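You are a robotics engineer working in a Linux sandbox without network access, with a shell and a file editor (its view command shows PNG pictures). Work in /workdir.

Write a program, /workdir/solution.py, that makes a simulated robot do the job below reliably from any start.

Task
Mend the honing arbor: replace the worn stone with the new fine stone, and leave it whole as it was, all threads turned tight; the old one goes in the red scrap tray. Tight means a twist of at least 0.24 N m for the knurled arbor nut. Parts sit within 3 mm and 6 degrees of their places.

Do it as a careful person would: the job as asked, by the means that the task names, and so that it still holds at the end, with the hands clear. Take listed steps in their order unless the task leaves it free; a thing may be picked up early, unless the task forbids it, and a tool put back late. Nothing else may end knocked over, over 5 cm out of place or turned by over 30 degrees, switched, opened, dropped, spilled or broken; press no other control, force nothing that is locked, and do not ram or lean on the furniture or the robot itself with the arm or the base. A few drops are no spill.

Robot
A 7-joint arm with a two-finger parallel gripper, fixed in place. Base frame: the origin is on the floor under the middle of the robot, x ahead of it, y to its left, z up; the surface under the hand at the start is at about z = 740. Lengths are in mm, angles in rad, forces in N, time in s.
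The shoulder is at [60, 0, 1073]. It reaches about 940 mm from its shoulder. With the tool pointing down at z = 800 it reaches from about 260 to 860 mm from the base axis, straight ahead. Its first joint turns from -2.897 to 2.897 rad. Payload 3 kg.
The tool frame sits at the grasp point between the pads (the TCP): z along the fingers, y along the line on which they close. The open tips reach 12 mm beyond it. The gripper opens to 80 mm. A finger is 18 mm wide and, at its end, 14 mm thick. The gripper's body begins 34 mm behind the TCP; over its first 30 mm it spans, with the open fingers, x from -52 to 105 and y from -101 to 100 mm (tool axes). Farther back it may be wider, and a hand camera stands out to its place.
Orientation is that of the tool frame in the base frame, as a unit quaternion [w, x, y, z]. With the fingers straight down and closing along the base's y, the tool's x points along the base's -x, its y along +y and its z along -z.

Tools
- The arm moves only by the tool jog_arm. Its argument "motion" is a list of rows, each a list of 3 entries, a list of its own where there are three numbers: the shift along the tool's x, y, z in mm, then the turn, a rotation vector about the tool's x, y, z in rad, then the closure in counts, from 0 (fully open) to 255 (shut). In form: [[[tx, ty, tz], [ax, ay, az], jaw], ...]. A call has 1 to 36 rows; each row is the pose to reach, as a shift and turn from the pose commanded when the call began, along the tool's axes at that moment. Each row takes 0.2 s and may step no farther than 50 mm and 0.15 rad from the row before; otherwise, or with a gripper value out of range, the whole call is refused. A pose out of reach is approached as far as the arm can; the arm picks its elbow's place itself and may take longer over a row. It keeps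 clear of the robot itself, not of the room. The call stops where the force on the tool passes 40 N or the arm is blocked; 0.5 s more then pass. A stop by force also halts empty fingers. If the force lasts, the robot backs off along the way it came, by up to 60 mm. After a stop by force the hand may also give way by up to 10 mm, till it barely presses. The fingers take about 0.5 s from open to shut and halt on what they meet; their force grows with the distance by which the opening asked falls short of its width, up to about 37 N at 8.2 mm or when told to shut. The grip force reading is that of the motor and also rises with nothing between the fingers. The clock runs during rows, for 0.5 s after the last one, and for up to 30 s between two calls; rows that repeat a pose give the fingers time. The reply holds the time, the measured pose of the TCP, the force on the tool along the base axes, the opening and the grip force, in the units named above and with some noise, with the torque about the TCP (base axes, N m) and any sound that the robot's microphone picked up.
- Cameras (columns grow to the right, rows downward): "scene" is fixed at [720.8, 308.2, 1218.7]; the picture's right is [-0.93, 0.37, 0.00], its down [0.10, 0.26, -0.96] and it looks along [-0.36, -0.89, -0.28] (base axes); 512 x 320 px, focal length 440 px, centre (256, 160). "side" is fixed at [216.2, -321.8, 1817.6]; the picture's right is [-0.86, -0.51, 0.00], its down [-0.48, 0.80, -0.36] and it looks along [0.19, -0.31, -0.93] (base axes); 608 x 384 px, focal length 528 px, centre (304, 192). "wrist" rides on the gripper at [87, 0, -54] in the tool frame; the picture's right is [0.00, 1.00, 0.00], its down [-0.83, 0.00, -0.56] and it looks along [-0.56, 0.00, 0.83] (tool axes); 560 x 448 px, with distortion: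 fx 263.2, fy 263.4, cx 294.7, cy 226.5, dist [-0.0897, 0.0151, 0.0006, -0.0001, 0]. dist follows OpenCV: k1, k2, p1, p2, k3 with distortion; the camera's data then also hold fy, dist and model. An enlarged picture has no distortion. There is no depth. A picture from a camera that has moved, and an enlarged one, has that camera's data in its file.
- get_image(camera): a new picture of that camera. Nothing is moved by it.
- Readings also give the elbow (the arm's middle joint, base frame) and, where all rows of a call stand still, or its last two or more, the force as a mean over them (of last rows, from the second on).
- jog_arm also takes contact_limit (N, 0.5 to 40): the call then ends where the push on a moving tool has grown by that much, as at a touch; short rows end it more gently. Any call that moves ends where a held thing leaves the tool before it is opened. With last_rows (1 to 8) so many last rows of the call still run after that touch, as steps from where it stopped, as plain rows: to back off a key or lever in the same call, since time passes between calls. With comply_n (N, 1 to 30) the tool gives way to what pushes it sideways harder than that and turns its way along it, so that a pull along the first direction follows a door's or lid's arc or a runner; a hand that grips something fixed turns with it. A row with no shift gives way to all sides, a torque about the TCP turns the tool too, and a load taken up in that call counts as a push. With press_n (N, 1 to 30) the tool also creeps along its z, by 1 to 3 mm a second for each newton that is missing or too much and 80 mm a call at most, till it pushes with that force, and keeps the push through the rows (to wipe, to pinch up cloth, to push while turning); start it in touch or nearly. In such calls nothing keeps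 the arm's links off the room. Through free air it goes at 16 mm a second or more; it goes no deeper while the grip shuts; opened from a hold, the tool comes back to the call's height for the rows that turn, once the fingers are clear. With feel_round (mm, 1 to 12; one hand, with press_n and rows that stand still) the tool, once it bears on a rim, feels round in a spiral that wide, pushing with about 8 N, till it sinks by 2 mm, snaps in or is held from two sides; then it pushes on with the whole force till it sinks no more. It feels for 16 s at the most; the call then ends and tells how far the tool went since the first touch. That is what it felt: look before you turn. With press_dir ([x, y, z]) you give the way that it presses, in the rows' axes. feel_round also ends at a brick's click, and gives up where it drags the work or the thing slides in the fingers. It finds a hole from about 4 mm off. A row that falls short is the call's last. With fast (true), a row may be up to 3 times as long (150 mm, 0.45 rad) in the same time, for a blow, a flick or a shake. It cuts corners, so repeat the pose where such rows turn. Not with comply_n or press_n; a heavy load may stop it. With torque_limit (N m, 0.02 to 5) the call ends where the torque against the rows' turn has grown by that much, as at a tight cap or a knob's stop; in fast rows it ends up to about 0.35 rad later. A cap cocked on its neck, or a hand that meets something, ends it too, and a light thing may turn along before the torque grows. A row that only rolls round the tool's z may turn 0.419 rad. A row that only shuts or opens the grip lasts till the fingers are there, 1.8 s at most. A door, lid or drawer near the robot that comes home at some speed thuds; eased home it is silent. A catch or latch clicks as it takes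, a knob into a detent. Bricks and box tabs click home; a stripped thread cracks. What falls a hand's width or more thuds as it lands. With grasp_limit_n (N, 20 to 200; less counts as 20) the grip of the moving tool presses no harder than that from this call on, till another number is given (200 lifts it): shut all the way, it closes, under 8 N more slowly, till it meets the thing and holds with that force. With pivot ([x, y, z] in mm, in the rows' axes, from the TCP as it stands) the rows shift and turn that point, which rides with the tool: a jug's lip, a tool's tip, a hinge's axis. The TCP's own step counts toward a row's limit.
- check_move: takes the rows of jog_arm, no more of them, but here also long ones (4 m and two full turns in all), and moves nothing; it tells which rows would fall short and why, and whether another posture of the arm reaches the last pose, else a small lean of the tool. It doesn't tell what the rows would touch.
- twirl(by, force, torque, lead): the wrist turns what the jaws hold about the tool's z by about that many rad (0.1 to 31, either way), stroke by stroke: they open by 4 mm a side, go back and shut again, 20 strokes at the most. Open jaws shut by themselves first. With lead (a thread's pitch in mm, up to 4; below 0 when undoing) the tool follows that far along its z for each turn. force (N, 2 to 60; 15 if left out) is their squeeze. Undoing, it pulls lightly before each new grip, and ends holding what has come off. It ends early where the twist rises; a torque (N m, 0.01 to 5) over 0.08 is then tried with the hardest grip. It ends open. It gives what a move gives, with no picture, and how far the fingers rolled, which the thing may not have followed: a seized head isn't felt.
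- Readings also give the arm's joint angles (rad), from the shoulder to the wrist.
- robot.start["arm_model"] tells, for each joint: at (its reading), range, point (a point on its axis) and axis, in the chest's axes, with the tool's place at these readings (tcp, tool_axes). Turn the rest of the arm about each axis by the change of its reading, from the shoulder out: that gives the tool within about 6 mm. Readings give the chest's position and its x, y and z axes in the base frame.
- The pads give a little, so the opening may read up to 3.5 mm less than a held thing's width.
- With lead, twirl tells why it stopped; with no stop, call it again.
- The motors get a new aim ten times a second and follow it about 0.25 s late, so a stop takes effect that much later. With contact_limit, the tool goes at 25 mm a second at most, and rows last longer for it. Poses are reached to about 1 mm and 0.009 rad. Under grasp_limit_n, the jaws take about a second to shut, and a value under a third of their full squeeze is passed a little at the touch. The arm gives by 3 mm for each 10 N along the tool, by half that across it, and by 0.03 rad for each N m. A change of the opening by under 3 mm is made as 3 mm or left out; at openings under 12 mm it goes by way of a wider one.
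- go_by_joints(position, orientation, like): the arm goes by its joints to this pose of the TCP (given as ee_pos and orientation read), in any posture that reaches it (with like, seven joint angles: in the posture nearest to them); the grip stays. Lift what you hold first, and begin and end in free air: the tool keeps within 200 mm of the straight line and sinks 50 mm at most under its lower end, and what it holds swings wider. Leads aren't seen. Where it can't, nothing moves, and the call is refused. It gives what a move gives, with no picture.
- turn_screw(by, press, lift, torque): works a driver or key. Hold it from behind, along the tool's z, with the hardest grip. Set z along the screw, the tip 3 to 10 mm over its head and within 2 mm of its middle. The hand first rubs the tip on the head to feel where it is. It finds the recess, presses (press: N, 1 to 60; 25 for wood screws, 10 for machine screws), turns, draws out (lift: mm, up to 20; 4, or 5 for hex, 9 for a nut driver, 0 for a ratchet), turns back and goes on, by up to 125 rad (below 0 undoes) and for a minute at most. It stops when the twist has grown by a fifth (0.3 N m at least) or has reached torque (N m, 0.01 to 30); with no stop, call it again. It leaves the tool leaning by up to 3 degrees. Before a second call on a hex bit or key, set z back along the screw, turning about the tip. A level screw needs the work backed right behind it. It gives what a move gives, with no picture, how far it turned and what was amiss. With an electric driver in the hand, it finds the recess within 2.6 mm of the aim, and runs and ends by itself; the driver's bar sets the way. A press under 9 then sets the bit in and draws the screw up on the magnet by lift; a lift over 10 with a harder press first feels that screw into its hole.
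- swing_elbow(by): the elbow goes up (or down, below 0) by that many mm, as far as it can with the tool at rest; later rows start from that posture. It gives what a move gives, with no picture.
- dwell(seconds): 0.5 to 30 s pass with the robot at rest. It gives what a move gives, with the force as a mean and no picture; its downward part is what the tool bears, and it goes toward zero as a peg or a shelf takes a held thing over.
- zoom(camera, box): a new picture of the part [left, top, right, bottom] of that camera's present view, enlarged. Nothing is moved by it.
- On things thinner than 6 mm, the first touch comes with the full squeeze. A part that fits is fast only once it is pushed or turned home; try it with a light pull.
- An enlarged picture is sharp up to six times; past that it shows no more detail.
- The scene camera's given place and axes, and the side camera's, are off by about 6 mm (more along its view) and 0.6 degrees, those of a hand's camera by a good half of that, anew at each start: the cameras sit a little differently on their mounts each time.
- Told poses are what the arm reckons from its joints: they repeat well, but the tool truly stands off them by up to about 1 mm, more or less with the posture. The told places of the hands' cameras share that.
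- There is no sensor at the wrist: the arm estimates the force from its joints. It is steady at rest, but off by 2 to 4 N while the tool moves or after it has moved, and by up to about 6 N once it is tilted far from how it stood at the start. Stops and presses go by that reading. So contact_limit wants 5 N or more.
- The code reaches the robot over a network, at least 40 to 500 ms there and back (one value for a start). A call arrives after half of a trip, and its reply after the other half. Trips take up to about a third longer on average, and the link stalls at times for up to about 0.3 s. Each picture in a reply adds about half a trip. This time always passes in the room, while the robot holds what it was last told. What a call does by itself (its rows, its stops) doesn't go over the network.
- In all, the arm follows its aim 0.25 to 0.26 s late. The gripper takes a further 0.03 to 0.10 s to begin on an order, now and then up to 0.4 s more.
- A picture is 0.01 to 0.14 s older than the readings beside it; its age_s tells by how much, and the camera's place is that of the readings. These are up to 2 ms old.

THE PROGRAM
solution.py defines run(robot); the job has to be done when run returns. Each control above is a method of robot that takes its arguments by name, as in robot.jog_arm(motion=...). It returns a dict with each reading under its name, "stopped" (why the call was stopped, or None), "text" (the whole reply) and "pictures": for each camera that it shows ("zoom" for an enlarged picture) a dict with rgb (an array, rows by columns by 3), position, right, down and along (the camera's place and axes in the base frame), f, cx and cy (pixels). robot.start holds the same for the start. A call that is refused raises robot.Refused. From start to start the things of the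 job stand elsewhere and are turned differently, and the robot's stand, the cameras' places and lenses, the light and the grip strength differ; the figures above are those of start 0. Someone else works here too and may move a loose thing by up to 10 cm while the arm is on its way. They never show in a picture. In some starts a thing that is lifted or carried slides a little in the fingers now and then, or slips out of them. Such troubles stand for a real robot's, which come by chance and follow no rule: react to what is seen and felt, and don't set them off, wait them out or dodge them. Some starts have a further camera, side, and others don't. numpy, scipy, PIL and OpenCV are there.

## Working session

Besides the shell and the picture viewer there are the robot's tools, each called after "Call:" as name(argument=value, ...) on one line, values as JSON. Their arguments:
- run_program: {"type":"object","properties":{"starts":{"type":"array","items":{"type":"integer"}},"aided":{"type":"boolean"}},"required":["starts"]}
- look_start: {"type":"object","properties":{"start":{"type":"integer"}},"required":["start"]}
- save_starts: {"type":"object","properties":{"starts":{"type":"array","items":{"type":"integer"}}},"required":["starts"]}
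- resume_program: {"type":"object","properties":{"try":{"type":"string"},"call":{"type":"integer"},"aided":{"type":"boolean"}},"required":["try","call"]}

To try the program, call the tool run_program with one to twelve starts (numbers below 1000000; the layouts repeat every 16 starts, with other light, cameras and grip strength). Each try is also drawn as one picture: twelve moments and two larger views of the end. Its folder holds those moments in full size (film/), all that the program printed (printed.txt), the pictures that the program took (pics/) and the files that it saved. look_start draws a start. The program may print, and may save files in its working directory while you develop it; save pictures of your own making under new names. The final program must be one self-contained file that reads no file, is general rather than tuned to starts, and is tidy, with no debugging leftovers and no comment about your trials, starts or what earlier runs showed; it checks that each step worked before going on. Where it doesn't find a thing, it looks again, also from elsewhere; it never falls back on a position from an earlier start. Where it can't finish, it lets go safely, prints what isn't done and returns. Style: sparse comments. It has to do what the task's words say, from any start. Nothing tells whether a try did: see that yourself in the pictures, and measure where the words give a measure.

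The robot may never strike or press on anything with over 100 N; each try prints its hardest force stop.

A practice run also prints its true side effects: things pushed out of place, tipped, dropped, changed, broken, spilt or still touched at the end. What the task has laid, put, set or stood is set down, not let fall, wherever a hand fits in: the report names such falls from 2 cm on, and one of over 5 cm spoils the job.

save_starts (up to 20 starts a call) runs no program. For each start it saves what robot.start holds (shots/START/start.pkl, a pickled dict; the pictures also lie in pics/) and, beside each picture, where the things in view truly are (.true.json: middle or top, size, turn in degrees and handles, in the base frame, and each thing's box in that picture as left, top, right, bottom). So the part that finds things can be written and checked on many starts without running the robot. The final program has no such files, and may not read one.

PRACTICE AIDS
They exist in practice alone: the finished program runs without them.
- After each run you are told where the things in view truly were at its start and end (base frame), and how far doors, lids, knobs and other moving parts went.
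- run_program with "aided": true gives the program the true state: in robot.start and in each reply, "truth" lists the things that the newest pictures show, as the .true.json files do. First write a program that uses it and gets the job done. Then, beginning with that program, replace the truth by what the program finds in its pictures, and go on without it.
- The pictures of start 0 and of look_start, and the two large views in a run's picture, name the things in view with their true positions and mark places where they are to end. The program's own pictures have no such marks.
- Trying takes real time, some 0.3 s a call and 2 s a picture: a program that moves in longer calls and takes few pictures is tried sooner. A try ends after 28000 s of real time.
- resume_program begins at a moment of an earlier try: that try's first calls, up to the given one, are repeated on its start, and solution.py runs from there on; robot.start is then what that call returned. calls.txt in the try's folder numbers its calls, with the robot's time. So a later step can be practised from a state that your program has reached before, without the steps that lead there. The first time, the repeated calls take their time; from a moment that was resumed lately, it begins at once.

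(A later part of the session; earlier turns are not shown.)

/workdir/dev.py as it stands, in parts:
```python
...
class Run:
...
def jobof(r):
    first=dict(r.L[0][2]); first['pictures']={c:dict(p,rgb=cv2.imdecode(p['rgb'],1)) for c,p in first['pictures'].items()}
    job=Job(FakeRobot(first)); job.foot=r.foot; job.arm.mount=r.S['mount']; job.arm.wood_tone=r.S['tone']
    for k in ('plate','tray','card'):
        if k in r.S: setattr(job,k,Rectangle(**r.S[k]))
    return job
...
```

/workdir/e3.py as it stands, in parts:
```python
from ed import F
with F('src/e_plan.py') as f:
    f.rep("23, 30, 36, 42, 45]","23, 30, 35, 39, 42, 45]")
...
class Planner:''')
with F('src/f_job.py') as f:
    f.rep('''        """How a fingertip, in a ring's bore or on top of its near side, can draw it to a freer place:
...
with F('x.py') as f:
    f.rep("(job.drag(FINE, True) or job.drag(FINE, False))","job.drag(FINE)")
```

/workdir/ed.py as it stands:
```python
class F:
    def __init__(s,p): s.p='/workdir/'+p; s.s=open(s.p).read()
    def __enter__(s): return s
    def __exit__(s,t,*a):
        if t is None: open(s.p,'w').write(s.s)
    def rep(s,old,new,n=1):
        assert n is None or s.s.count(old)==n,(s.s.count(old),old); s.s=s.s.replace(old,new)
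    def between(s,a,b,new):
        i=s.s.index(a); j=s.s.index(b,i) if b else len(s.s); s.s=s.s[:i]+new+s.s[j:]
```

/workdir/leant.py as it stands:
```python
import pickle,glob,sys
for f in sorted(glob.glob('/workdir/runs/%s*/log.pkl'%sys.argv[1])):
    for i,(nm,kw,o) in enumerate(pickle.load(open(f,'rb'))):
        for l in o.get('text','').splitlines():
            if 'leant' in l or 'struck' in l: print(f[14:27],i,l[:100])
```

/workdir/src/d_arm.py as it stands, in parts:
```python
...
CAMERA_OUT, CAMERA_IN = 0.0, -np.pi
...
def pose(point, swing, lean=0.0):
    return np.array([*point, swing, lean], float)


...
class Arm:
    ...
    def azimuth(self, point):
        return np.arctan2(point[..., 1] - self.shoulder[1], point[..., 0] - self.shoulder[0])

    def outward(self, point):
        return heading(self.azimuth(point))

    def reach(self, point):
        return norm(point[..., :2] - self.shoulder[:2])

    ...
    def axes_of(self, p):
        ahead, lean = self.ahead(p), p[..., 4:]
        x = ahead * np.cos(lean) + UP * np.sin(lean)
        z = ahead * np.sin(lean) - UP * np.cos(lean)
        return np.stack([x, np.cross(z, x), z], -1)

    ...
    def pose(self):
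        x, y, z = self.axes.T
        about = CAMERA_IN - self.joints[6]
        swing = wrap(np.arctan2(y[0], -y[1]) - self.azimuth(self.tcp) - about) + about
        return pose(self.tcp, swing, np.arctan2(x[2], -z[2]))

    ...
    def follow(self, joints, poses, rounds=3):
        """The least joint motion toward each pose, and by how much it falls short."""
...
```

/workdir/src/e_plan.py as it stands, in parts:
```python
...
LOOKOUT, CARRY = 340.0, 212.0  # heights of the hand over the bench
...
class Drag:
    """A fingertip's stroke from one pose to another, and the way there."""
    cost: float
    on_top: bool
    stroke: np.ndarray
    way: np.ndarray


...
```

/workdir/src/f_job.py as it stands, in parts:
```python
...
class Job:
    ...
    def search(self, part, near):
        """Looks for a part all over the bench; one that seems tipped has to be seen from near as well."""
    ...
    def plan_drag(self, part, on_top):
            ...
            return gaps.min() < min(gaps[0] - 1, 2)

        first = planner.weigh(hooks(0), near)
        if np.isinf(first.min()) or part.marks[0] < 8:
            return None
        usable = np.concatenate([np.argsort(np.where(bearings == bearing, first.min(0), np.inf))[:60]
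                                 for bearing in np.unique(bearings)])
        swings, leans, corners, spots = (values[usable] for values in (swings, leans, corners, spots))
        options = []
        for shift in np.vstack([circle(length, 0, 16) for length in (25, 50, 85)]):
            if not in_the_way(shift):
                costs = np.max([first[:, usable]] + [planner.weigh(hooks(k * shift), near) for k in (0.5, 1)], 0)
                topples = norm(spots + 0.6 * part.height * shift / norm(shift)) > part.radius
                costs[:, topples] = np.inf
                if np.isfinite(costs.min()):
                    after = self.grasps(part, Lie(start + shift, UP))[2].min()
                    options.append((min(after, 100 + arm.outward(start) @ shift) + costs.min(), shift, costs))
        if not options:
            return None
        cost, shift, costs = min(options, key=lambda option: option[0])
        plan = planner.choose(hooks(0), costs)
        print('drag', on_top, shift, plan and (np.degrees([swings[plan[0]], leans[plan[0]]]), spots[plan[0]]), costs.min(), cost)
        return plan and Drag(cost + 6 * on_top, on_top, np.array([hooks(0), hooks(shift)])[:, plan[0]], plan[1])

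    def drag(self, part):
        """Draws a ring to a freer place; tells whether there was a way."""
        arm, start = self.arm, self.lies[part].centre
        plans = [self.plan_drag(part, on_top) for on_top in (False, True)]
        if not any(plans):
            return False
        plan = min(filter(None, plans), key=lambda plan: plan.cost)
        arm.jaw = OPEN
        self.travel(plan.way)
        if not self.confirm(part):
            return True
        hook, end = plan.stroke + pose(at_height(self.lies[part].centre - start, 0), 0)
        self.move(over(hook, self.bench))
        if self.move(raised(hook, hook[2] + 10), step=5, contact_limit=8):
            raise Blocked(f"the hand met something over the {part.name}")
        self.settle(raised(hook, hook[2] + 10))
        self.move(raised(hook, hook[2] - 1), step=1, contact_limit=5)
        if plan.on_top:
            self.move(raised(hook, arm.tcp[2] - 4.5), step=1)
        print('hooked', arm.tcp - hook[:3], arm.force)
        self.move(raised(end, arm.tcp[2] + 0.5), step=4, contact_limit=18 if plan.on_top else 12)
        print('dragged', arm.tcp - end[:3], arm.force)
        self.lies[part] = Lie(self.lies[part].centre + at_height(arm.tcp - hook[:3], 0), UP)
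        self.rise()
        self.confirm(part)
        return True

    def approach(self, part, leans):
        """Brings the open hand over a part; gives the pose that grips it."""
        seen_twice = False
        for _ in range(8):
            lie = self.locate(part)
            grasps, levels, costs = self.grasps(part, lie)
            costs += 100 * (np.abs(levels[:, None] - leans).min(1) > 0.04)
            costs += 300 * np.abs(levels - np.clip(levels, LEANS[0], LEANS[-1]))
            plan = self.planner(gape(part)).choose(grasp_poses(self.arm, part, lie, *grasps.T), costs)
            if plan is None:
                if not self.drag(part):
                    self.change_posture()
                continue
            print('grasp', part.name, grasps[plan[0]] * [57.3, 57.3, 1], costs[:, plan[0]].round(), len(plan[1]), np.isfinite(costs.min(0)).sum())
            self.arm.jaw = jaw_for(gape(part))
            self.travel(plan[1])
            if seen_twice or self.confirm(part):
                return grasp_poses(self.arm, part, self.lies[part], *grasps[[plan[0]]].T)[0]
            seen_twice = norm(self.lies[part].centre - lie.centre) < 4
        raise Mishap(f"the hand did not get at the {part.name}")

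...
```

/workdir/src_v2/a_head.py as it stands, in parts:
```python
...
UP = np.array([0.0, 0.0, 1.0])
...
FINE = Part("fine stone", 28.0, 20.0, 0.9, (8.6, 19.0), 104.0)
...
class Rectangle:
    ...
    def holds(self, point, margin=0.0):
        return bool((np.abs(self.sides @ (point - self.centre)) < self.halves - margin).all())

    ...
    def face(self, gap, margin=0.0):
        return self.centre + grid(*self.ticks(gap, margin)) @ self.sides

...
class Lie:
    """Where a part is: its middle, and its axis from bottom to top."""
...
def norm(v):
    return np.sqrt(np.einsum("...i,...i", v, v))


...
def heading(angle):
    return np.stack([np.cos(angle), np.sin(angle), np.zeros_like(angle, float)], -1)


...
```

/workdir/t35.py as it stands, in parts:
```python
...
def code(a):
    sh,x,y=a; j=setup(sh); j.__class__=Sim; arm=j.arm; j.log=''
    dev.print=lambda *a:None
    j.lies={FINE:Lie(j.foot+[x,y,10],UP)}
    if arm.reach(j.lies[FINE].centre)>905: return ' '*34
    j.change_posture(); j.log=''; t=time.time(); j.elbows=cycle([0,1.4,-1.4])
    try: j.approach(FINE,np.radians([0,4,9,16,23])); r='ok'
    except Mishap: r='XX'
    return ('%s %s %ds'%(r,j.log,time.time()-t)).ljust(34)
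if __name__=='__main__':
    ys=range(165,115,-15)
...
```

Call:
run_program(starts=[512,513,514,515,516,517,518,519,520,521,522,523])

```text
start 512: the program ran to its end; ended at 736 s after 487 calls; force stops 0; side effects: none; picture: runs/050_start512/film.png
truly, at the start (base frame, mm): wheel flange middle [354.0, -636.0, 805.0], turned -135.0 degrees; coarse stone middle [354.0, -636.0, 820.0], turned -135.0 degrees; brass spacer ring middle [354.0, -636.0, 837.0], turned -135.0 degrees; fine stone middle [459.0, -704.0, 750.0], turned 122.0 degrees; wheel flange middle [354.0, -636.0, 869.0], turned -135.0 degrees; clamping sleeve middle [354.0, -636.0, 883.0], turned -135.0 degrees; knurled arbor nut middle [354.0, -636.0, 900.0], turned -135.0 degrees; worn stone middle [354.0, -636.0, 854.0], turned -135.0 degrees; red scrap tray inside top [552.0, -544.0, 744.0], turned -135.0 degrees
truly, at the end (base frame, mm): wheel flange middle [354.0, -636.0, 805.0], turned -136.0 degrees; coarse stone middle [354.0, -636.0, 820.0], turned -136.0 degrees; brass spacer ring middle [354.0, -636.0, 837.0], turned -137.0 degrees; fine stone middle [353.0, -637.0, 854.0], turned 129.0 degrees; wheel flange middle [353.0, -637.0, 869.0], turned 176.0 degrees; clamping sleeve middle [353.0, -637.0, 883.0], turned 173.0 degrees; knurled arbor nut middle [354.0, -636.0, 900.0], turned -15.0 degrees; worn stone middle [554.0, -547.0, 754.0], turned 127.0 degrees; red scrap tray inside top [552.0, -544.0, 744.0], turned -135.0 degrees; leaflet middle [588.0, -827.0, 873.0], turned -127.0 degrees; scrap tray middle [552.0, -544.0, 755.0], turned -135.0 degrees
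[198] Trying again, since the worn stone slipped out of the fingers.
[332] Trying again, since the sleeve slipped out of the fingers.
[484] The nut took a twist of 0.46 N m.
[487] Done.

start 513: the program ran to its end; ended at 727 s after 445 calls; force stops 0; side effects: none; picture: runs/050_start513/film.png
truly, at the start (base frame, mm): wheel flange middle [636.0, 424.0, 805.0], turned -45.0 degrees; coarse stone middle [636.0, 424.0, 820.0], turned -45.0 degrees; brass spacer ring middle [636.0, 424.0, 837.0], turned -45.0 degrees; fine stone middle [781.0, 376.0, 750.0], turned -109.0 degrees; wheel flange middle [636.0, 424.0, 869.0], turned -45.0 degrees; clamping sleeve middle [636.0, 424.0, 883.0], turned -45.0 degrees; knurled arbor nut middle [636.0, 424.0, 900.0], turned -45.0 degrees; worn stone middle [636.0, 424.0, 854.0], turned -45.0 degrees; red scrap tray inside top [544.0, 622.0, 744.0], turned -45.0 degrees
truly, at the end (base frame, mm): wheel flange middle [636.0, 424.0, 805.0], turned -48.0 degrees; coarse stone middle [636.0, 424.0, 820.0], turned -48.0 degrees; brass spacer ring middle [637.0, 424.0, 837.0], turned -49.0 degrees; fine stone middle [637.0, 424.0, 854.0], turned -103.0 degrees; wheel flange middle [636.0, 424.0, 869.0], turned 9.0 degrees; clamping sleeve middle [637.0, 424.0, 883.0], turned -40.0 degrees; knurled arbor nut middle [636.0, 424.0, 900.0], turned 44.0 degrees; worn stone middle [546.0, 622.0, 754.0], turned -136.0 degrees; red scrap tray inside top [544.0, 622.0, 744.0], turned -45.0 degrees; scrap tray middle [544.0, 622.0, 755.0], turned -45.0 degrees; leaflet middle [819.0, 734.0, 873.0], turned -37.0 degrees
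[227] Trying again, since the fine stone slipped out of the fingers.
[442] The nut took a twist of 0.41 N m.
[445] Done.

start 514: the program ran to its end; ended at 1014 s after 519 calls; force stops 0; side effects: none; picture: runs/050_start514/film.png
truly, at the start (base frame, mm): wheel flange middle [495.0, 566.0, 805.0], turned -45.0 degrees; coarse stone middle [495.0, 566.0, 820.0], turned -45.0 degrees; brass spacer ring middle [495.0, 566.0, 837.0], turned -45.0 degrees; fine stone middle [594.0, 648.0, 750.0], turned 111.0 degrees; wheel flange middle [495.0, 566.0, 869.0], turned -45.0 degrees; clamping sleeve middle [495.0, 566.0, 883.0], turned -45.0 degrees; knurled arbor nut middle [495.0, 566.0, 900.0], turned -45.0 degrees; worn stone middle [495.0, 566.0, 854.0], turned -45.0 degrees; red scrap tray inside top [403.0, 764.0, 744.0], turned -45.0 degrees
truly, at the end (base frame, mm): wheel flange middle [495.0, 566.0, 805.0], turned -49.0 degrees; coarse stone middle [495.0, 566.0, 820.0], turned -49.0 degrees; brass spacer ring middle [495.0, 566.0, 837.0], turned -50.0 degrees; fine stone middle [495.0, 566.0, 854.0], turned 102.0 degrees; wheel flange middle [495.0, 566.0, 869.0], turned -52.0 degrees; clamping sleeve middle [495.0, 566.0, 883.0], turned -84.0 degrees; knurled arbor nut middle [495.0, 566.0, 900.0], turned 66.0 degrees; worn stone middle [404.0, 763.0, 754.0], turned 118.0 degrees; red scrap tray inside top [403.0, 764.0, 744.0], turned -45.0 degrees; scrap tray middle [403.0, 764.0, 755.0], turned -45.0 degrees; leaflet middle [782.0, 754.0, 873.0], turned -34.0 degrees
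[301] Trying again, since the hand did not get at the fine stone.
[516] The nut took a twist of 0.48 N m.
[519] Done.

start 515: the program ran to its end; ended at 594 s after 419 calls; force stops 0; side effects: none; picture: runs/050_start515/film.png
truly, at the start (base frame, mm): wheel flange middle [636.0, 424.0, 805.0], turned -45.0 degrees; coarse stone middle [636.0, 424.0, 820.0], turned -45.0 degrees; brass spacer ring middle [636.0, 424.0, 837.0], turned -45.0 degrees; fine stone middle [504.0, 436.0, 750.0], turned -127.0 degrees; wheel flange middle [636.0, 424.0, 869.0], turned -45.0 degrees; clamping sleeve middle [636.0, 424.0, 883.0], turned -45.0 degrees; knurled arbor nut middle [636.0, 424.0, 900.0], turned -45.0 degrees; worn stone middle [636.0, 424.0, 854.0], turned -45.0 degrees; red scrap tray inside top [544.0, 622.0, 744.0], turned -45.0 degrees
truly, at the end (base frame, mm): wheel flange middle [636.0, 425.0, 805.0], turned -47.0 degrees; coarse stone middle [636.0, 425.0, 820.0], turned -47.0 degrees; brass spacer ring middle [636.0, 425.0, 837.0], turned -48.0 degrees; fine stone middle [637.0, 424.0, 854.0], turned -139.0 degrees; wheel flange middle [637.0, 424.0, 869.0], turned -125.0 degrees; clamping sleeve middle [637.0, 424.0, 883.0], turned -65.0 degrees; knurled arbor nut middle [636.0, 424.0, 900.0], turned 49.0 degrees; worn stone middle [539.0, 614.0, 754.0], turned -74.0 degrees; red scrap tray inside top [544.0, 622.0, 744.0], turned -45.0 degrees; scrap tray middle [544.0, 622.0, 755.0], turned -45.0 degrees; leaflet middle [788.0, 760.0, 873.0], turned -58.0 degrees
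[416] The nut took a twist of 0.51 N m.
[419] Done.

start 516: the program ran to its end; ended at 634 s after 405 calls; force stops 0; side effects: none; picture: runs/050_start516/film.png
truly, at the start (base frame, mm): wheel flange middle [636.0, 495.0, 805.0], turned -45.0 degrees; coarse stone middle [636.0, 495.0, 820.0], turned -45.0 degrees; brass spacer ring middle [636.0, 495.0, 837.0], turned -45.0 degrees; fine stone middle [716.0, 373.0, 750.0], turned 100.0 degrees; wheel flange middle [636.0, 495.0, 869.0], turned -45.0 degrees; clamping sleeve middle [636.0, 495.0, 883.0], turned -45.0 degrees; knurled arbor nut middle [636.0, 495.0, 900.0], turned -45.0 degrees; worn stone middle [636.0, 495.0, 854.0], turned -45.0 degrees; red scrap tray inside top [544.0, 693.0, 744.0], turned -45.0 degrees
truly, at the end (base frame, mm): wheel flange middle [636.0, 495.0, 805.0], turned -47.0 degrees; coarse stone middle [636.0, 495.0, 820.0], turned -47.0 degrees; brass spacer ring middle [636.0, 495.0, 837.0], turned -48.0 degrees; fine stone middle [636.0, 495.0, 854.0], turned 107.0 degrees; wheel flange middle [637.0, 495.0, 869.0], turned -109.0 degrees; clamping sleeve middle [636.0, 495.0, 883.0], turned -6.0 degrees; knurled arbor nut middle [636.0, 495.0, 900.0], turned 100.0 degrees; worn stone middle [536.0, 685.0, 754.0], turned -152.0 degrees; red scrap tray inside top [544.0, 693.0, 744.0], turned -45.0 degrees; scrap tray middle [544.0, 693.0, 755.0], turned -45.0 degrees; leaflet middle [795.0, 788.0, 873.0], turned -32.0 degrees
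[402] The nut took a twist of 0.58 N m.
[405] Done.

start 517: the program ran to its end; ended at 632 s after 405 calls; force stops 0; side effects: none; picture: runs/050_start517/film.png
truly, at the start (base frame, mm): coarse stone middle [200.0, 700.0, 820.0], turned 0.0 degrees; brass spacer ring middle [200.0, 700.0, 837.0], turned 0.0 degrees; fine stone middle [336.0, 643.0, 750.0], turned -33.0 degrees; wheel flange middle [200.0, 700.0, 869.0], turned 0.0 degrees; clamping sleeve middle [200.0, 700.0, 883.0], turned 0.0 degrees; knurled arbor nut middle [200.0, 700.0, 900.0], turned 0.0 degrees; worn stone middle [200.0, 700.0, 854.0], turned 0.0 degrees; red scrap tray inside top [-5.0, 775.0, 744.0], turned 0.0 degrees
truly, at the end (base frame, mm): coarse stone middle [200.0, 700.0, 820.0], turned -2.0 degrees; brass spacer ring middle [200.0, 700.0, 837.0], turned -2.0 degrees; fine stone middle [200.0, 700.0, 854.0], turned -24.0 degrees; wheel flange middle [200.0, 700.0, 869.0], turned -64.0 degrees; clamping sleeve middle [200.0, 700.0, 883.0], turned 72.0 degrees; knurled arbor nut middle [200.0, 700.0, 900.0], turned 116.0 degrees; worn stone middle [-5.0, 776.0, 754.0], turned -119.0 degrees; red scrap tray inside top [-5.0, 775.0, 744.0], turned 0.0 degrees; scrap tray middle [-5.0, 775.0, 755.0], turned 0.0 degrees; leaflet middle [273.0, 1008.0, 873.0], turned 0.0 degrees
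[401] The nut took a twist of 0.40 N m.
[404] Done.

start 518: the program ran to its end; ended at 778 s after 411 calls; force stops 0; side effects: none; picture: runs/050_start518/film.png
truly, at the start (base frame, mm): wheel flange middle [495.0, 566.0, 805.0], turned -45.0 degrees; coarse stone middle [495.0, 566.0, 820.0], turned -45.0 degrees; brass spacer ring middle [495.0, 566.0, 837.0], turned -45.0 degrees; fine stone middle [495.0, 420.0, 750.0], turned 148.0 degrees; wheel flange middle [495.0, 566.0, 869.0], turned -45.0 degrees; clamping sleeve middle [495.0, 566.0, 883.0], turned -45.0 degrees; knurled arbor nut middle [495.0, 566.0, 900.0], turned -45.0 degrees; worn stone middle [495.0, 566.0, 854.0], turned -45.0 degrees; red scrap tray inside top [403.0, 764.0, 744.0], turned -45.0 degrees
truly, at the end (base frame, mm): wheel flange middle [495.0, 566.0, 805.0], turned -47.0 degrees; coarse stone middle [495.0, 566.0, 820.0], turned -47.0 degrees; brass spacer ring middle [495.0, 566.0, 837.0], turned -48.0 degrees; fine stone middle [495.0, 566.0, 854.0], turned -178.0 degrees; wheel flange middle [495.0, 565.0, 869.0], turned -50.0 degrees; clamping sleeve middle [495.0, 566.0, 883.0], turned -37.0 degrees; knurled arbor nut middle [495.0, 566.0, 900.0], turned 77.0 degrees; worn stone middle [395.0, 755.0, 754.0], turned -69.0 degrees; red scrap tray inside top [403.0, 764.0, 744.0], turned -45.0 degrees; scrap tray middle [403.0, 764.0, 755.0], turned -45.0 degrees; leaflet middle [715.0, 788.0, 873.0], turned -56.0 degrees
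[408] The nut took a twist of 0.58 N m.
[411] Done.

start 519: the program ran to its end; ended at 738 s after 413 calls; force stops 0; side effects: none; picture: runs/050_start519/film.png
truly, at the start (base frame, mm): wheel flange middle [750.0, -100.0, 805.0], turned -90.0 degrees; coarse stone middle [750.0, -100.0, 820.0], turned -90.0 degrees; brass spacer ring middle [750.0, -100.0, 837.0], turned -90.0 degrees; fine stone middle [652.0, -98.0, 750.0], turned -88.0 degrees; wheel flange middle [750.0, -100.0, 869.0], turned -90.0 degrees; clamping sleeve middle [750.0, -100.0, 883.0], turned -90.0 degrees; knurled arbor nut middle [750.0, -100.0, 900.0], turned -90.0 degrees; worn stone middle [750.0, -100.0, 854.0], turned -90.0 degrees; red scrap tray inside top [825.0, 105.0, 744.0], turned -90.0 degrees
truly, at the end (base frame, mm): wheel flange middle [750.0, -100.0, 805.0], turned -92.0 degrees; coarse stone middle [750.0, -100.0, 820.0], turned -92.0 degrees; brass spacer ring middle [750.0, -100.0, 837.0], turned -93.0 degrees; fine stone middle [750.0, -100.0, 854.0], turned -76.0 degrees; wheel flange middle [750.0, -100.0, 869.0], turned -95.0 degrees; clamping sleeve middle [750.0, -100.0, 883.0], turned -66.0 degrees; knurled arbor nut middle [750.0, -100.0, 900.0], turned -31.0 degrees; worn stone middle [826.0, 104.0, 754.0], turned 121.0 degrees; red scrap tray inside top [825.0, 105.0, 744.0], turned -90.0 degrees; scrap tray middle [825.0, 105.0, 755.0], turned -90.0 degrees; leaflet middle [1119.0, -149.0, 873.0], turned -99.0 degrees
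[410] The nut took a twist of 0.45 N m.
[413] Done.

start 520: the program ran to its end; ended at 758 s after 432 calls; force stops 0; side effects: none; picture: runs/050_start520/film.png
truly, at the start (base frame, mm): wheel flange middle [200.0, 700.0, 805.0], turned 0.0 degrees; coarse stone middle [200.0, 700.0, 820.0], turned 0.0 degrees; brass spacer ring middle [200.0, 700.0, 837.0], turned 0.0 degrees; fine stone middle [264.0, 544.0, 750.0], turned -118.0 degrees; wheel flange middle [200.0, 700.0, 869.0], turned 0.0 degrees; clamping sleeve middle [200.0, 700.0, 883.0], turned 0.0 degrees; knurled arbor nut middle [200.0, 700.0, 900.0], turned 0.0 degrees; worn stone middle [200.0, 700.0, 854.0], turned 0.0 degrees; red scrap tray inside top [-5.0, 775.0, 744.0], turned 0.0 degrees
truly, at the end (base frame, mm): wheel flange middle [200.0, 700.0, 805.0], turned -2.0 degrees; coarse stone middle [200.0, 700.0, 820.0], turned -2.0 degrees; brass spacer ring middle [200.0, 700.0, 837.0], turned -3.0 degrees; fine stone middle [200.0, 700.0, 854.0], turned -142.0 degrees; wheel flange middle [200.0, 700.0, 869.0], turned -95.0 degrees; clamping sleeve middle [201.0, 700.0, 883.0], turned -6.0 degrees; knurled arbor nut middle [200.0, 700.0, 900.0], turned 118.0 degrees; worn stone middle [-4.0, 776.0, 754.0], turned -150.0 degrees; red scrap tray inside top [-5.0, 775.0, 744.0], turned 0.0 degrees; scrap tray middle [-5.0, 775.0, 755.0], turned 0.0 degrees; leaflet middle [259.0, 1009.0, 873.0], turned -10.0 degrees
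[429] The nut took a twist of 0.49 N m.
[432] Done.

start 521: the program ran to its end; ended at 695 s after 436 calls; force stops 0; side effects: none; picture: runs/050_start521/film.png
truly, at the start (base frame, mm): wheel flange middle [636.0, 424.0, 805.0], turned -45.0 degrees; coarse stone middle [636.0, 424.0, 820.0], turned -45.0 degrees; brass spacer ring middle [636.0, 424.0, 837.0], turned -45.0 degrees; fine stone middle [726.0, 475.0, 750.0], turned 40.0 degrees; wheel flange middle [636.0, 424.0, 869.0], turned -45.0 degrees; clamping sleeve middle [636.0, 424.0, 883.0], turned -45.0 degrees; knurled arbor nut middle [636.0, 424.0, 900.0], turned -45.0 degrees; worn stone middle [636.0, 424.0, 854.0], turned -45.0 degrees; red scrap tray inside top [544.0, 622.0, 744.0], turned -45.0 degrees
truly, at the end (base frame, mm): wheel flange middle [636.0, 424.0, 805.0], turned -47.0 degrees; coarse stone middle [636.0, 424.0, 820.0], turned -47.0 degrees; brass spacer ring middle [636.0, 424.0, 837.0], turned -47.0 degrees; fine stone middle [637.0, 424.0, 854.0], turned 137.0 degrees; wheel flange middle [636.0, 424.0, 869.0], turned -64.0 degrees; clamping sleeve middle [637.0, 424.0, 883.0], turned -36.0 degrees; knurled arbor nut middle [636.0, 424.0, 900.0], turned 92.0 degrees; worn stone middle [546.0, 625.0, 754.0], turned -135.0 degrees; red scrap tray inside top [544.0, 622.0, 744.0], turned -45.0 degrees; scrap tray middle [544.0, 622.0, 755.0], turned -45.0 degrees
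[433] The nut took a twist of 0.47 N m.
[436] Done.

start 522: the program ran to its end; ended at 576 s after 406 calls; force stops 0; side effects: none; picture: runs/050_start522/film.png
truly, at the start (base frame, mm): wheel flange middle [354.0, -636.0, 805.0], turned -135.0 degrees; coarse stone middle [354.0, -636.0, 820.0], turned -135.0 degrees; brass spacer ring middle [354.0, -636.0, 837.0], turned -135.0 degrees; fine stone middle [222.0, -853.0, 750.0], turned -137.0 degrees; wheel flange middle [354.0, -636.0, 869.0], turned -135.0 degrees; clamping sleeve middle [354.0, -636.0, 883.0], turned -135.0 degrees; knurled arbor nut middle [354.0, -636.0, 900.0], turned -135.0 degrees; worn stone middle [354.0, -636.0, 854.0], turned -135.0 degrees; red scrap tray inside top [552.0, -544.0, 744.0], turned -135.0 degrees
truly, at the end (base frame, mm): wheel flange middle [354.0, -636.0, 805.0], turned -137.0 degrees; coarse stone middle [354.0, -636.0, 820.0], turned -137.0 degrees; brass spacer ring middle [354.0, -636.0, 837.0], turned -138.0 degrees; fine stone middle [354.0, -637.0, 854.0], turned -98.0 degrees; wheel flange middle [353.0, -637.0, 869.0], turned 160.0 degrees; clamping sleeve middle [354.0, -637.0, 883.0], turned 145.0 degrees; knurled arbor nut middle [354.0, -636.0, 900.0], turned -21.0 degrees; worn stone middle [551.0, -544.0, 754.0], turned 18.0 degrees; red scrap tray inside top [552.0, -544.0, 744.0], turned -135.0 degrees; leaflet middle [531.0, -852.0, 873.0], turned -140.0 degrees; scrap tray middle [552.0, -544.0, 755.0], turned -135.0 degrees
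[403] The nut took a twist of 0.61 N m.
[406] Done.

start 523: the program ran to its end; ended at 739 s after 405 calls; force stops 0; side effects: none; picture: runs/050_start523/film.png
truly, at the start (base frame, mm): wheel flange middle [354.0, -636.0, 805.0], turned -135.0 degrees; coarse stone middle [354.0, -636.0, 820.0], turned -135.0 degrees; brass spacer ring middle [354.0, -636.0, 837.0], turned -135.0 degrees; fine stone middle [238.0, -680.0, 750.0], turned -82.0 degrees; wheel flange middle [354.0, -636.0, 869.0], turned -135.0 degrees; clamping sleeve middle [354.0, -636.0, 883.0], turned -135.0 degrees; knurled arbor nut middle [354.0, -636.0, 900.0], turned -135.0 degrees; worn stone middle [354.0, -636.0, 854.0], turned -135.0 degrees; red scrap tray inside top [552.0, -544.0, 744.0], turned -135.0 degrees
truly, at the end (base frame, mm): wheel flange middle [354.0, -636.0, 805.0], turned -136.0 degrees; coarse stone middle [354.0, -636.0, 820.0], turned -136.0 degrees; brass spacer ring middle [354.0, -636.0, 837.0], turned -137.0 degrees; fine stone middle [354.0, -637.0, 854.0], turned -74.0 degrees; wheel flange middle [353.0, -637.0, 869.0], turned -138.0 degrees; clamping sleeve middle [353.0, -636.0, 883.0], turned 177.0 degrees; knurled arbor nut middle [354.0, -636.0, 900.0], turned 24.0 degrees; worn stone middle [553.0, -545.0, 754.0], turned -174.0 degrees; red scrap tray inside top [552.0, -544.0, 744.0], turned -135.0 degrees; scrap tray middle [552.0, -544.0, 755.0], turned -135.0 degrees; leaflet middle [521.0, -963.0, 873.0], turned -127.0 degrees
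[402] The nut took a twist of 0.57 N m.
[405] Done.
```

```bash
cd /workdir && python3 leant.py 050; sed -n '/deliver fine/,/deliver flange/p' runs/050_start514/notes.txt | sed 's/array//g' | cut -c1-140 | head -60; echo; grep -hE "drag |grasp fine" runs/041_start34/notes.txt runs/042_start50/notes.txt | cut -c1-120; grep -c "drag " runs/050*/notes.txt | tr '\n' ' '; grep -c "carry None" runs/050*/notes.txt | cut -d: -f2| tr '\n' ' '
```

```text
[206|361] deliver fine stone [39. 42. 45.]
[206|361] drag False [ 60.1 -60.1   0. ] (([ 0., 30.]), ([-0., -0., -0.])) -8.022601631775087 -14.05670455237827
[206|361] drag True [ 60.1 -60.1   0. ] (([-5., 23.]), ([-13.37, -16.19,  -0.  ])) -10.400172728684563 -16.434275649287745
[209|396] loose? fine stone [582.58 627.38 750.34]  0.09 False
[209|396] loose? fine stone [581.64 665.27 768.34] [ 0.33  0.94 -0.02] 0.24 False
[214|404] loose? fine stone [570.9  708.11 750.25]  0.67 True
[215|411] drag True [ -0. -25.   0.] (([-310.,   16.]), ([-20.78,  -3.05,  -0.  ])) 16.150799756319163 95.87509417939884
[222|443] loose? fine stone [570.66 708.27 750.27]  0.73 True
[229|454] hooked [ 0.15 -0.19  3.93] [-2.6  1.2  7.7]
[230|456] dragged [-0.11  0.46  4.63] [-1.6  2.4  5.6]
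[233|460] loose? fine stone [569.63 683.   750.15]  0.74 True
[233|460] drag True [ 0. 25.  0.] (([-310.,   16.]), ([-20.82,  -2.72,  -0.  ])) 9.237521138060801 129.27611832273533
[235|492] loose? fine stone [569.66 682.99 750.18]  0.72 True
[239|500] hooked [0.62 0.28 4.34] [-4.  -3.3  8.6]
[240|502] dragged [-0.02  0.12  4.44] [-2.2 -1.   7.2]
[243|506] loose? fine stone [569.   705.21 750.11]  0.72 True
[243|506] drag True [-9.57 23.1   0.  ] (([-170.,  -23.]), ([-20.78,  -3.05,  -0.  ])) 8.45592861564783 121.58755833300137
[250|538] loose? fine stone [568.88 705.84 750.19]  0.76 True
[257|550] hooked [0.45 0.82 4.12] [-2.6  0.6  6.6]
[258|552] dragged [ 1.19 -0.69  4.52] [-0.5 -2.8  4.9]
[261|556] loose? fine stone [558.55 726.82 750.22]  0.79 True
[261|556] drag True [ -0. -25.   0.] (([-165.,  -23.]), ([-20.7 ,  -3.55,  -0.  ])) 1.3501593215000929 80.73235250007518
[264|570] loose? fine stone [558.66 726.69 750.24]  0.79 True
[269|580] hooked [ 0.11 -0.38  3.92] [-3.   0.8  7.6]
[270|582] dragged [ 0.26 -0.04  4.12] [-3.4  1.1  6.2]
[273|586] loose? fine stone [558.3  702.05 750.35]  0.78 True
[273|586] drag True [-9.57 23.1   0.  ] (([-180.,  -23.]), ([-20.75,  -3.21,  -0.  ])) 4.543403652413623 117.84326656691093
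[276|606] loose? fine stone [558.39 702.1  750.31]  0.77 True
[283|618] hooked [0.22 0.62 4.19] [-3.5  1.4  8.1]
[284|620] dragged [ 1.42 -1.17  3.89] [-1.9 -1.4  4.8]
[287|624] loose? fine stone [550.02 721.18 750.25]  0.79 True
[287|624] drag False [-35.36 -35.36   0.  ] (([-165.,  -23.]), ([-0., -0., -0.])) 0.777305007603573 51.66493975353885
[287|624] drag True [ -0. -25.   0.] (([-180.,  -30.]), ([-20.68,  -3.64,  -0.  ])) -1.1706019087603194 23.145902738246672
[290|648] loose? fine stone [550.12 721.08 750.27]  0.81 True
[297|660] hooked [0.35 0.58 4.06] [-5.4 -2.5 10.4]
[298|662] dragged [-0.53  1.49  4.36] [-3.1  2.5  4.3]
[301|666] loose? fine stone [549.36 705.15 750.29]  0.81 True
[301|666] Trying again, since the hand did not get at the fine stone.
[303|670] deliver fine stone [39. 42. 45.]
[303|670] grasp fine stone [-210.02  -24.      1.  ] [125. 126. 128.] 1 1
[306|674] loose? fine stone [549.8  704.99 750.45]  0.75 True
[309|680] gripped fine stone 54.9 [0.23 0.02 0.15]
[312|684] hold fine stone [ 2.14 -0.05 17.52] moved [-0.05 -0.05 -0.06] -0.1 0.81
[312|684] carry (([495.94, 564.89, 844.35]), ([-210.,  -24.]), ([-1., -1.,  0.]), 3)
[316|690] hold fine stone [ 2.   -0.04 17.62] moved [-0.14 -0.04  0.1 ] -0.3 0.81
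[320|696] entered fine stone [ 0.29  0.05 -8.73] [-0.8  0.3 -1.1]
[321|702] slid fine stone [-0.01  0.25 -0.43] [ 0.1 -1.5  3.6]
[325|708] on shaft? fine stone [ 0.11  0.05 -0.32] 0.68
[325|708] deliver flange [-24. -16.  -9.  -4.   0.   4.   9.  16.  23.  30.  35.  39.  42.  45.]

[204|351] drag [ 60.1 -60.1   0. ] [-5. 30.] [ -9. -47.  12.] -9.956306279392598
[217|400] grasp fine stone [30. 36.  0.] [2. 3. 5.] 1 29
[206|398] drag [ 60.1 -60.1   0. ] [-5. 30.] [ -9. -47.  12.] -9.776295829810264
[219|447] grasp fine stone [30. 36.  0.] [1. 2. 4.] 1 30
runs/050_start512/notes.txt:0 runs/050_start513/notes.txt:0 runs/050_start514/notes.txt:9 runs/050_start515/notes.txt:0 runs/050_start516/notes.txt:0 runs/050_start517/notes.txt:0 runs/050_start518/notes.txt:0 runs/050_start519/notes.txt:0 runs/050_start520/notes.txt:0 runs/050_start521/notes.txt:2 runs/050_start522/notes.txt:0 runs/050_start523/notes.txt:0 2 1 1 1 1 1 1 1 1 2 1 1 
```

```bash
cd /workdir && python3 - <<'EOF'
import glob,re,numpy as np
n=0
for f in sorted(glob.glob('runs/0[2-5]*/notes.txt')):
    P=[]
    for l in open(f):
        if 'gripped fine' in l or 'hooked' in l: break
        m=re.search(r'loose\? fine stone \[([^\]]*)\]  ([\d.]+) True',l)
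        if m and float(m[2])>0.5: P.append(np.array(m[1].split(),float))
    if len(P)>1:
        n+=1; d=P[-1]-P[0]
        if np.hypot(*d[:2])>5: print(f[5:19],P[0][:2].round(),d[:2].round(),np.hypot(*d[:2]).round(),'reach',np.hypot(*(P[-1][:2]-[60,0])).round())
print(n)
EOF
```

```text
025_start12/no [ 805. -235.] [ 7. 76.] 76.0 reach 769.0
032_start25/no [726. 476.] [19. 79.] 81.0 reach 882.0
032_start28/no [ 805. -237.] [-11.  64.] 65.0 reach 754.0
041_start37/no [335. 644.] [-21. -75.] 78.0 reach 623.0
050_start514/n [595. 647.] [-24.  61.] 66.0 reach 873.0
80
```

```bash
cd /workdir && cat > e4.py <<'EOF'
from ed import F
with F('src/e_plan.py') as f:
    f.rep('''    """A fingertip's stroke from one pose to another, and the way there."""
    cost: float
''','''    """A fingertip's stroke from one pose to another, the way there, and whether the part can be gripped after."""
    cost: float
    frees: bool
''')
with F('src/f_job.py') as f:
    f.rep('''                    options.append((min(after, 100 + arm.outward(start) @ shift) + costs.min(), shift, costs))
''','''                    hidden = 300 + out @ shift - norm(np.cross(out, start + shift - self.foot))
                    options.append((min(after, hidden) + costs.min() + 6 * on_top, after < hidden, shift, costs))
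''')
    f.rep("        options = []\n","        options, out = [], arm.outward(self.foot)\n")
    f.rep("cost, shift, costs = min(","cost, frees, shift, costs = min(")
    f.rep("Drag(cost + 6 * on_top, on_top,","Drag(cost, frees, on_top,")
    f.rep('''    def drag(self, part):
        """Draws a ring to a freer place; tells whether there was a way."""''','''    def drag(self, part, in_stages):
        """Draws a ring to where it can be gripped, or in stages toward there; tells whether there was a way."""''')
    f.rep('''        if not any(plans):
            return False
        plan = min(filter(None, plans), key=lambda plan: plan.cost)
''','''        plans = [plan for plan in plans if plan and (plan.frees or in_stages)]
        if not plans:
            return False
        plan = min(plans, key=lambda plan: plan.cost)
''')
    f.rep('''        seen_twice = False
        for _ in range(8):
''','''        seen_twice, postures = False, 0
        for _ in range(12):
''')
    f.rep('''                if not self.drag(part):
                    self.change_posture()
''','''                postures = 0 if self.drag(part, in_stages=postures >= 3) else postures + 1
                if postures:
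                    self.change_posture()
''')
EOF
python3 e4.py; cat > t40.py <<'EOF'
from dev import *
import dev,time,copy
from multiprocessing import Pool
class Sim(Job):
    def move(s, goal, **o):
        arm=s.arm; a=s.p
        for p in np.linspace(a,goal,int(norm((goal-a)*[1,1,1,150,200])/15)+2)[1:]:
            q,_=arm.follow(arm.joints[None],p[None],4); arm.joints=q[0]
        s.put(goal)
    def put(s,g): s.p=np.array(g); s.arm.tcp=s.p[:3]; s.arm.axes=s.arm.axes_of(s.p)
    def confirm(s,part): return True
    def change_posture(s):
        arm=s.arm; g=pose(s.foot-100*arm.outward(s.foot)+UP*LOOKOUT,0,0.4); e=next(s.elbows); s.log+='p'
        q,_=arm.follow(np.array([[arm.azimuth(g)-0.75*e,0.3,e,1.8,-0.3*e,1-g[4],CAMERA_IN]]),g[None],20); arm.joints=q[0]; s.put(g)
    def drag(s,part,**k):
        a=s.lies[part].centre; r=Job.drag(s,part,**k)
        if r: d=s.M@(s.lies[part].centre-a); s.log+='(%d,%d)'%(d[0],d[1])
        return r
J={}
for k,(run,st) in {0:(50,512),2:(50,514),9:(50,521),15:(49,31),14:(48,14),1:(50,513),4:(50,516)}.items():
    j=jobof(Run(run,st)); j.elbows=None; J[k]=j
def code(a):
    k,x,y=a; j=copy.deepcopy(J[k]); j.__class__=Sim; arm=j.arm; j.log=''; dev.print=lambda *a:None
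    o=arm.outward(j.foot); j.M=np.array([o,np.cross(UP,o)]); j.elbows=cycle([0,1.4,-1.4])
    j.lies={FINE:Lie(j.foot+UP*10+[x,y]@j.M,UP)}
    j.change_posture(); j.log=''; t=time.time(); j.elbows=cycle([0,1.4,-1.4])
    try: j.approach(FINE,np.radians([39,42,45])); r='ok'
    except Mishap: r='XX'
    print(a,round(arm.reach(j.foot+[x,y]@j.M)),'%s %s %ds'%(r,j.log,time.time()-t),flush=True)
if __name__=='__main__':
    rng=np.random.default_rng(int(sys.argv[1])); cases=[(2,159,27)]
    base={0:(106,68),2:(158,-36),9:(120,-38),15:(97,-31),14:(167,-89),1:(88,-125)}
    while len(cases)<int(sys.argv[2]):
        k=rng.choice(list(base)); j=J[k]; o=j.arm.outward(j.foot); M=np.array([o,np.cross(UP,o)])
        xy=(base[k]+heading(rng.uniform(0,6.3))[:2]*rng.uniform(55,100)).round(); c=j.foot+xy@M
        if j.plate.holds(c,-28) or j.tray.holds(c,-30) or j.arm.reach(c)>900 or j.arm.reach(c)<800: continue
        if j.card and (norm(j.card.face(10)-c-UP*10)).min()<35: continue
        cases.append((int(k),int(xy[0]),int(xy[1])))
    with Pool() as p: p.map(code,cases,1)
EOF
(OMP_NUM_THREADS=1 OPENBLAS_NUM_THREADS=1 timeout 3000 python3 t40.py 1 50 > t40.out 2>&1 &) ; sleep 575; cat t40.out
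```

```text
(9, 179, -56) 897 XX pppppppppppp 39s
(2, 159, 27) 873 ok ppp 47s
(1, 123, -189) 860 ok  0s
(15, 163, -52) 862 ok (-20,-77) 17s
(9, 182, 17) 898 ok ppp(-10,49) 35s
(15, 112, -112) 817 ok  0s
(9, 139, 26) 855 ok (-28,43) 69s
(15, 152, 43) 850 ok  0s
(9, 170, -103) 892 ok (-70,-41) 46s
(0, 161, 15) 863 ok (-20,47) 20s
(0, 122, 6) 823 ok (-20,47) 52s
(15, 181, -27) 879 XX pppppppppppp 44s
(1, 106, -43) 823 ok (-24,-80) 45s
(2, 142, -127) 865 ok (-64,-49) 91s
(15, 119, 59) 818 ok  0s
(0, 151, -15) 853 ok (-39,-79) 31s
(15, 163, 21) 861 ok (-9,50) 43s
(2, 97, -54) 812 ok (-15,-81) 56s
(2, 166, -122) 888 ok (-64,-49) 53s
(14, 114, -37) 831 ok (-24,-81) 41s
(9, 105, 30) 822 ok  0s
(14, 80, -136) 807 ok  1s
(15, 146, 10) 843 ok (-16,86) 56s
(14, 89, -145) 818 ok  0s
(2, 173, -125) 895 ok (-64,-49) 45s
(2, 133, 50) 848 ok (-23,-6) 43s
(14, 106, -99) 828 ok  0s
(1, 123, -174) 856 ok  0s
(14, 139, -161) 870 ok (-70,-42) 106s
(1, 115, -58) 833 ok (-54,-70) 57s
(14, 177, 3) 893 ok ppp(-10,49) 35s
(9, 94, -112) 818 ok  0s
```

```bash
cd /workdir && sleep 330; tail -n +33 t40.out; pgrep -f t40.py | wc -l; sed -i 's/job.drag(FINE)/job.drag(FINE, True)/' x.py; cat > x.py <<'EOF'


_put_on = Job.put_on
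def put_on(job, part):
    arm = job.arm
    if part == FINE and not getattr(job, 'shoved', 0):
        job.shoved = 1
        target = job.foot + UP * 10 + 158 * arm.outward(job.foot) + 15 * np.cross(UP, arm.outward(job.foot))
        job.grasps = lambda part, lie: (0, 0, np.array([-1000 + 5 * norm(lie.centre - target)]))
        try:
            for _ in range(6):
                print('PROBE off', job.lies[FINE].centre - target, arm.reach(target))
                if norm(job.lies[FINE].centre - target) < 14: break
                if not job.drag(FINE, True): job.change_posture()
        finally:
            del job.grasps
        print('PROBE end', job.lies[FINE].centre - target)
        job.elbows = cycle([0, 1.4, -1.4]); job.change_posture()
    _put_on(job, part)
Job.put_on = put_on
EOF
cat src/*.py x.py devlog.py > solution.py; python3 -m py_compile solution.py
```

```text
(15, 179, -43) 877 XX pppppppppppp 46s
(14, 113, -25) 829 ok (-24,-85) 35s
(14, 114, -40) 831 ok (-24,-81) 44s
(2, 110, -89) 828 ok  0s
(15, 164, -42) 862 ok pp(-25,-81) 35s
(14, 172, -145) 899 ok (-70,-42) 65s
(9, 165, 9) 881 ok ppp(-10,49) 102s
(15, 174, -48) 873 ok pp(-25,-81) 31s
(2, 104, -77) 821 ok (-70,-53) 91s
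(0, 119, -10) 820 ok (-7,-87) 35s
(15, 156, -48) 855 ok (-20,-77) 19s
(1, 150, -112) 873 ok (-70,-41) 68s
(14, 94, -107) 817 ok  0s
(2, 115, -118) 837 ok  0s
(14, 157, -29) 873 ok pp(-24,-81) 40s
4
```

Call:
run_program(starts=[34,41,47], aided=true)

```text
start 34: the program ran to its end; ended at 984 s after 475 calls; force stops 0; side effects: none; picture: runs/051_start34/film.png
truly, at the start (base frame, mm): wheel flange middle [495.0, 566.0, 805.0], turned -45.0 degrees; coarse stone middle [495.0, 566.0, 820.0], turned -45.0 degrees; brass spacer ring middle [495.0, 566.0, 837.0], turned -45.0 degrees; fine stone middle [594.0, 648.0, 750.0], turned 111.0 degrees; wheel flange middle [495.0, 566.0, 869.0], turned -45.0 degrees; clamping sleeve middle [495.0, 566.0, 883.0], turned -45.0 degrees; knurled arbor nut middle [495.0, 566.0, 900.0], turned -45.0 degrees; worn stone middle [495.0, 566.0, 854.0], turned -45.0 degrees; red scrap tray inside top [403.0, 764.0, 744.0], turned -45.0 degrees
truly, at the end (base frame, mm): coarse stone middle [495.0, 566.0, 820.0], turned -47.0 degrees; brass spacer ring middle [495.0, 566.0, 837.0], turned -49.0 degrees; fine stone middle [495.0, 566.0, 854.0], turned 107.0 degrees; wheel flange middle [495.0, 566.0, 869.0], turned -50.0 degrees; clamping sleeve middle [495.0, 566.0, 883.0], turned -83.0 degrees; knurled arbor nut middle [495.0, 566.0, 900.0], turned 71.0 degrees; worn stone middle [395.0, 754.0, 754.0], turned 119.0 degrees; red scrap tray inside top [403.0, 764.0, 744.0], turned -45.0 degrees; scrap tray middle [403.0, 764.0, 755.0], turned -45.0 degrees; leaflet middle [782.0, 754.0, 873.0], turned -34.0 degrees
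[472] The nut took a twist of 0.47 N m.
[475] Done.

start 41: the program ran to its end; ended at 863 s after 481 calls; force stops 0; side effects: none; picture: runs/051_start41/film.png
truly, at the start (base frame, mm): wheel flange middle [636.0, 424.0, 805.0], turned -45.0 degrees; coarse stone middle [636.0, 424.0, 820.0], turned -45.0 degrees; brass spacer ring middle [636.0, 424.0, 837.0], turned -45.0 degrees; fine stone middle [726.0, 475.0, 750.0], turned 40.0 degrees; wheel flange middle [636.0, 424.0, 869.0], turned -45.0 degrees; clamping sleeve middle [636.0, 424.0, 883.0], turned -45.0 degrees; knurled arbor nut middle [636.0, 424.0, 900.0], turned -45.0 degrees; worn stone middle [636.0, 424.0, 854.0], turned -45.0 degrees; red scrap tray inside top [544.0, 622.0, 744.0], turned -45.0 degrees
truly, at the end (base frame, mm): wheel flange middle [636.0, 424.0, 805.0], turned -47.0 degrees; coarse stone middle [636.0, 424.0, 820.0], turned -47.0 degrees; brass spacer ring middle [636.0, 424.0, 837.0], turned -48.0 degrees; fine stone middle [637.0, 424.0, 854.0], turned 30.0 degrees; wheel flange middle [637.0, 424.0, 869.0], turned -50.0 degrees; clamping sleeve middle [637.0, 424.0, 883.0], turned -36.0 degrees; knurled arbor nut middle [636.0, 424.0, 900.0], turned 42.0 degrees; worn stone middle [547.0, 623.0, 754.0], turned -118.0 degrees; red scrap tray inside top [544.0, 622.0, 744.0], turned -45.0 degrees; scrap tray middle [544.0, 622.0, 755.0], turned -45.0 degrees
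[478] The nut took a twist of 0.46 N m.
[481] Done.

start 47: the program ran to its end; ended at 960 s after 518 calls; force stops 0; side effects: none; picture: runs/051_start47/film.png
truly, at the start (base frame, mm): wheel flange middle [750.0, -100.0, 805.0], turned -90.0 degrees; coarse stone middle [750.0, -100.0, 820.0], turned -90.0 degrees; brass spacer ring middle [750.0, -100.0, 837.0], turned -90.0 degrees; fine stone middle [845.0, -152.0, 750.0], turned -60.0 degrees; wheel flange middle [750.0, -100.0, 869.0], turned -90.0 degrees; clamping sleeve middle [750.0, -100.0, 883.0], turned -90.0 degrees; knurled arbor nut middle [750.0, -100.0, 900.0], turned -90.0 degrees; worn stone middle [750.0, -100.0, 854.0], turned -90.0 degrees; red scrap tray inside top [825.0, 105.0, 744.0], turned -90.0 degrees
truly, at the end (base frame, mm): wheel flange middle [750.0, -100.0, 805.0], turned -92.0 degrees; coarse stone middle [750.0, -100.0, 820.0], turned -92.0 degrees; brass spacer ring middle [750.0, -100.0, 837.0], turned -93.0 degrees; fine stone middle [750.0, -100.0, 854.0], turned -60.0 degrees; wheel flange middle [750.0, -100.0, 869.0], turned -121.0 degrees; clamping sleeve middle [750.0, -100.0, 883.0], turned -96.0 degrees; knurled arbor nut middle [750.0, -100.0, 900.0], turned 39.0 degrees; worn stone middle [826.0, 106.0, 754.0], turned 134.0 degrees; red scrap tray inside top [825.0, 105.0, 744.0], turned -90.0 degrees; scrap tray middle [825.0, 105.0, 755.0], turned -90.0 degrees; leaflet middle [1065.0, -112.0, 873.0], turned -100.0 degrees
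[174] Trying again, since the worn stone slipped out of the fingers.
[332] Trying again, since the flange slipped out of the fingers.
[515] The nut took a twist of 0.54 N m.
[518] Done.
```

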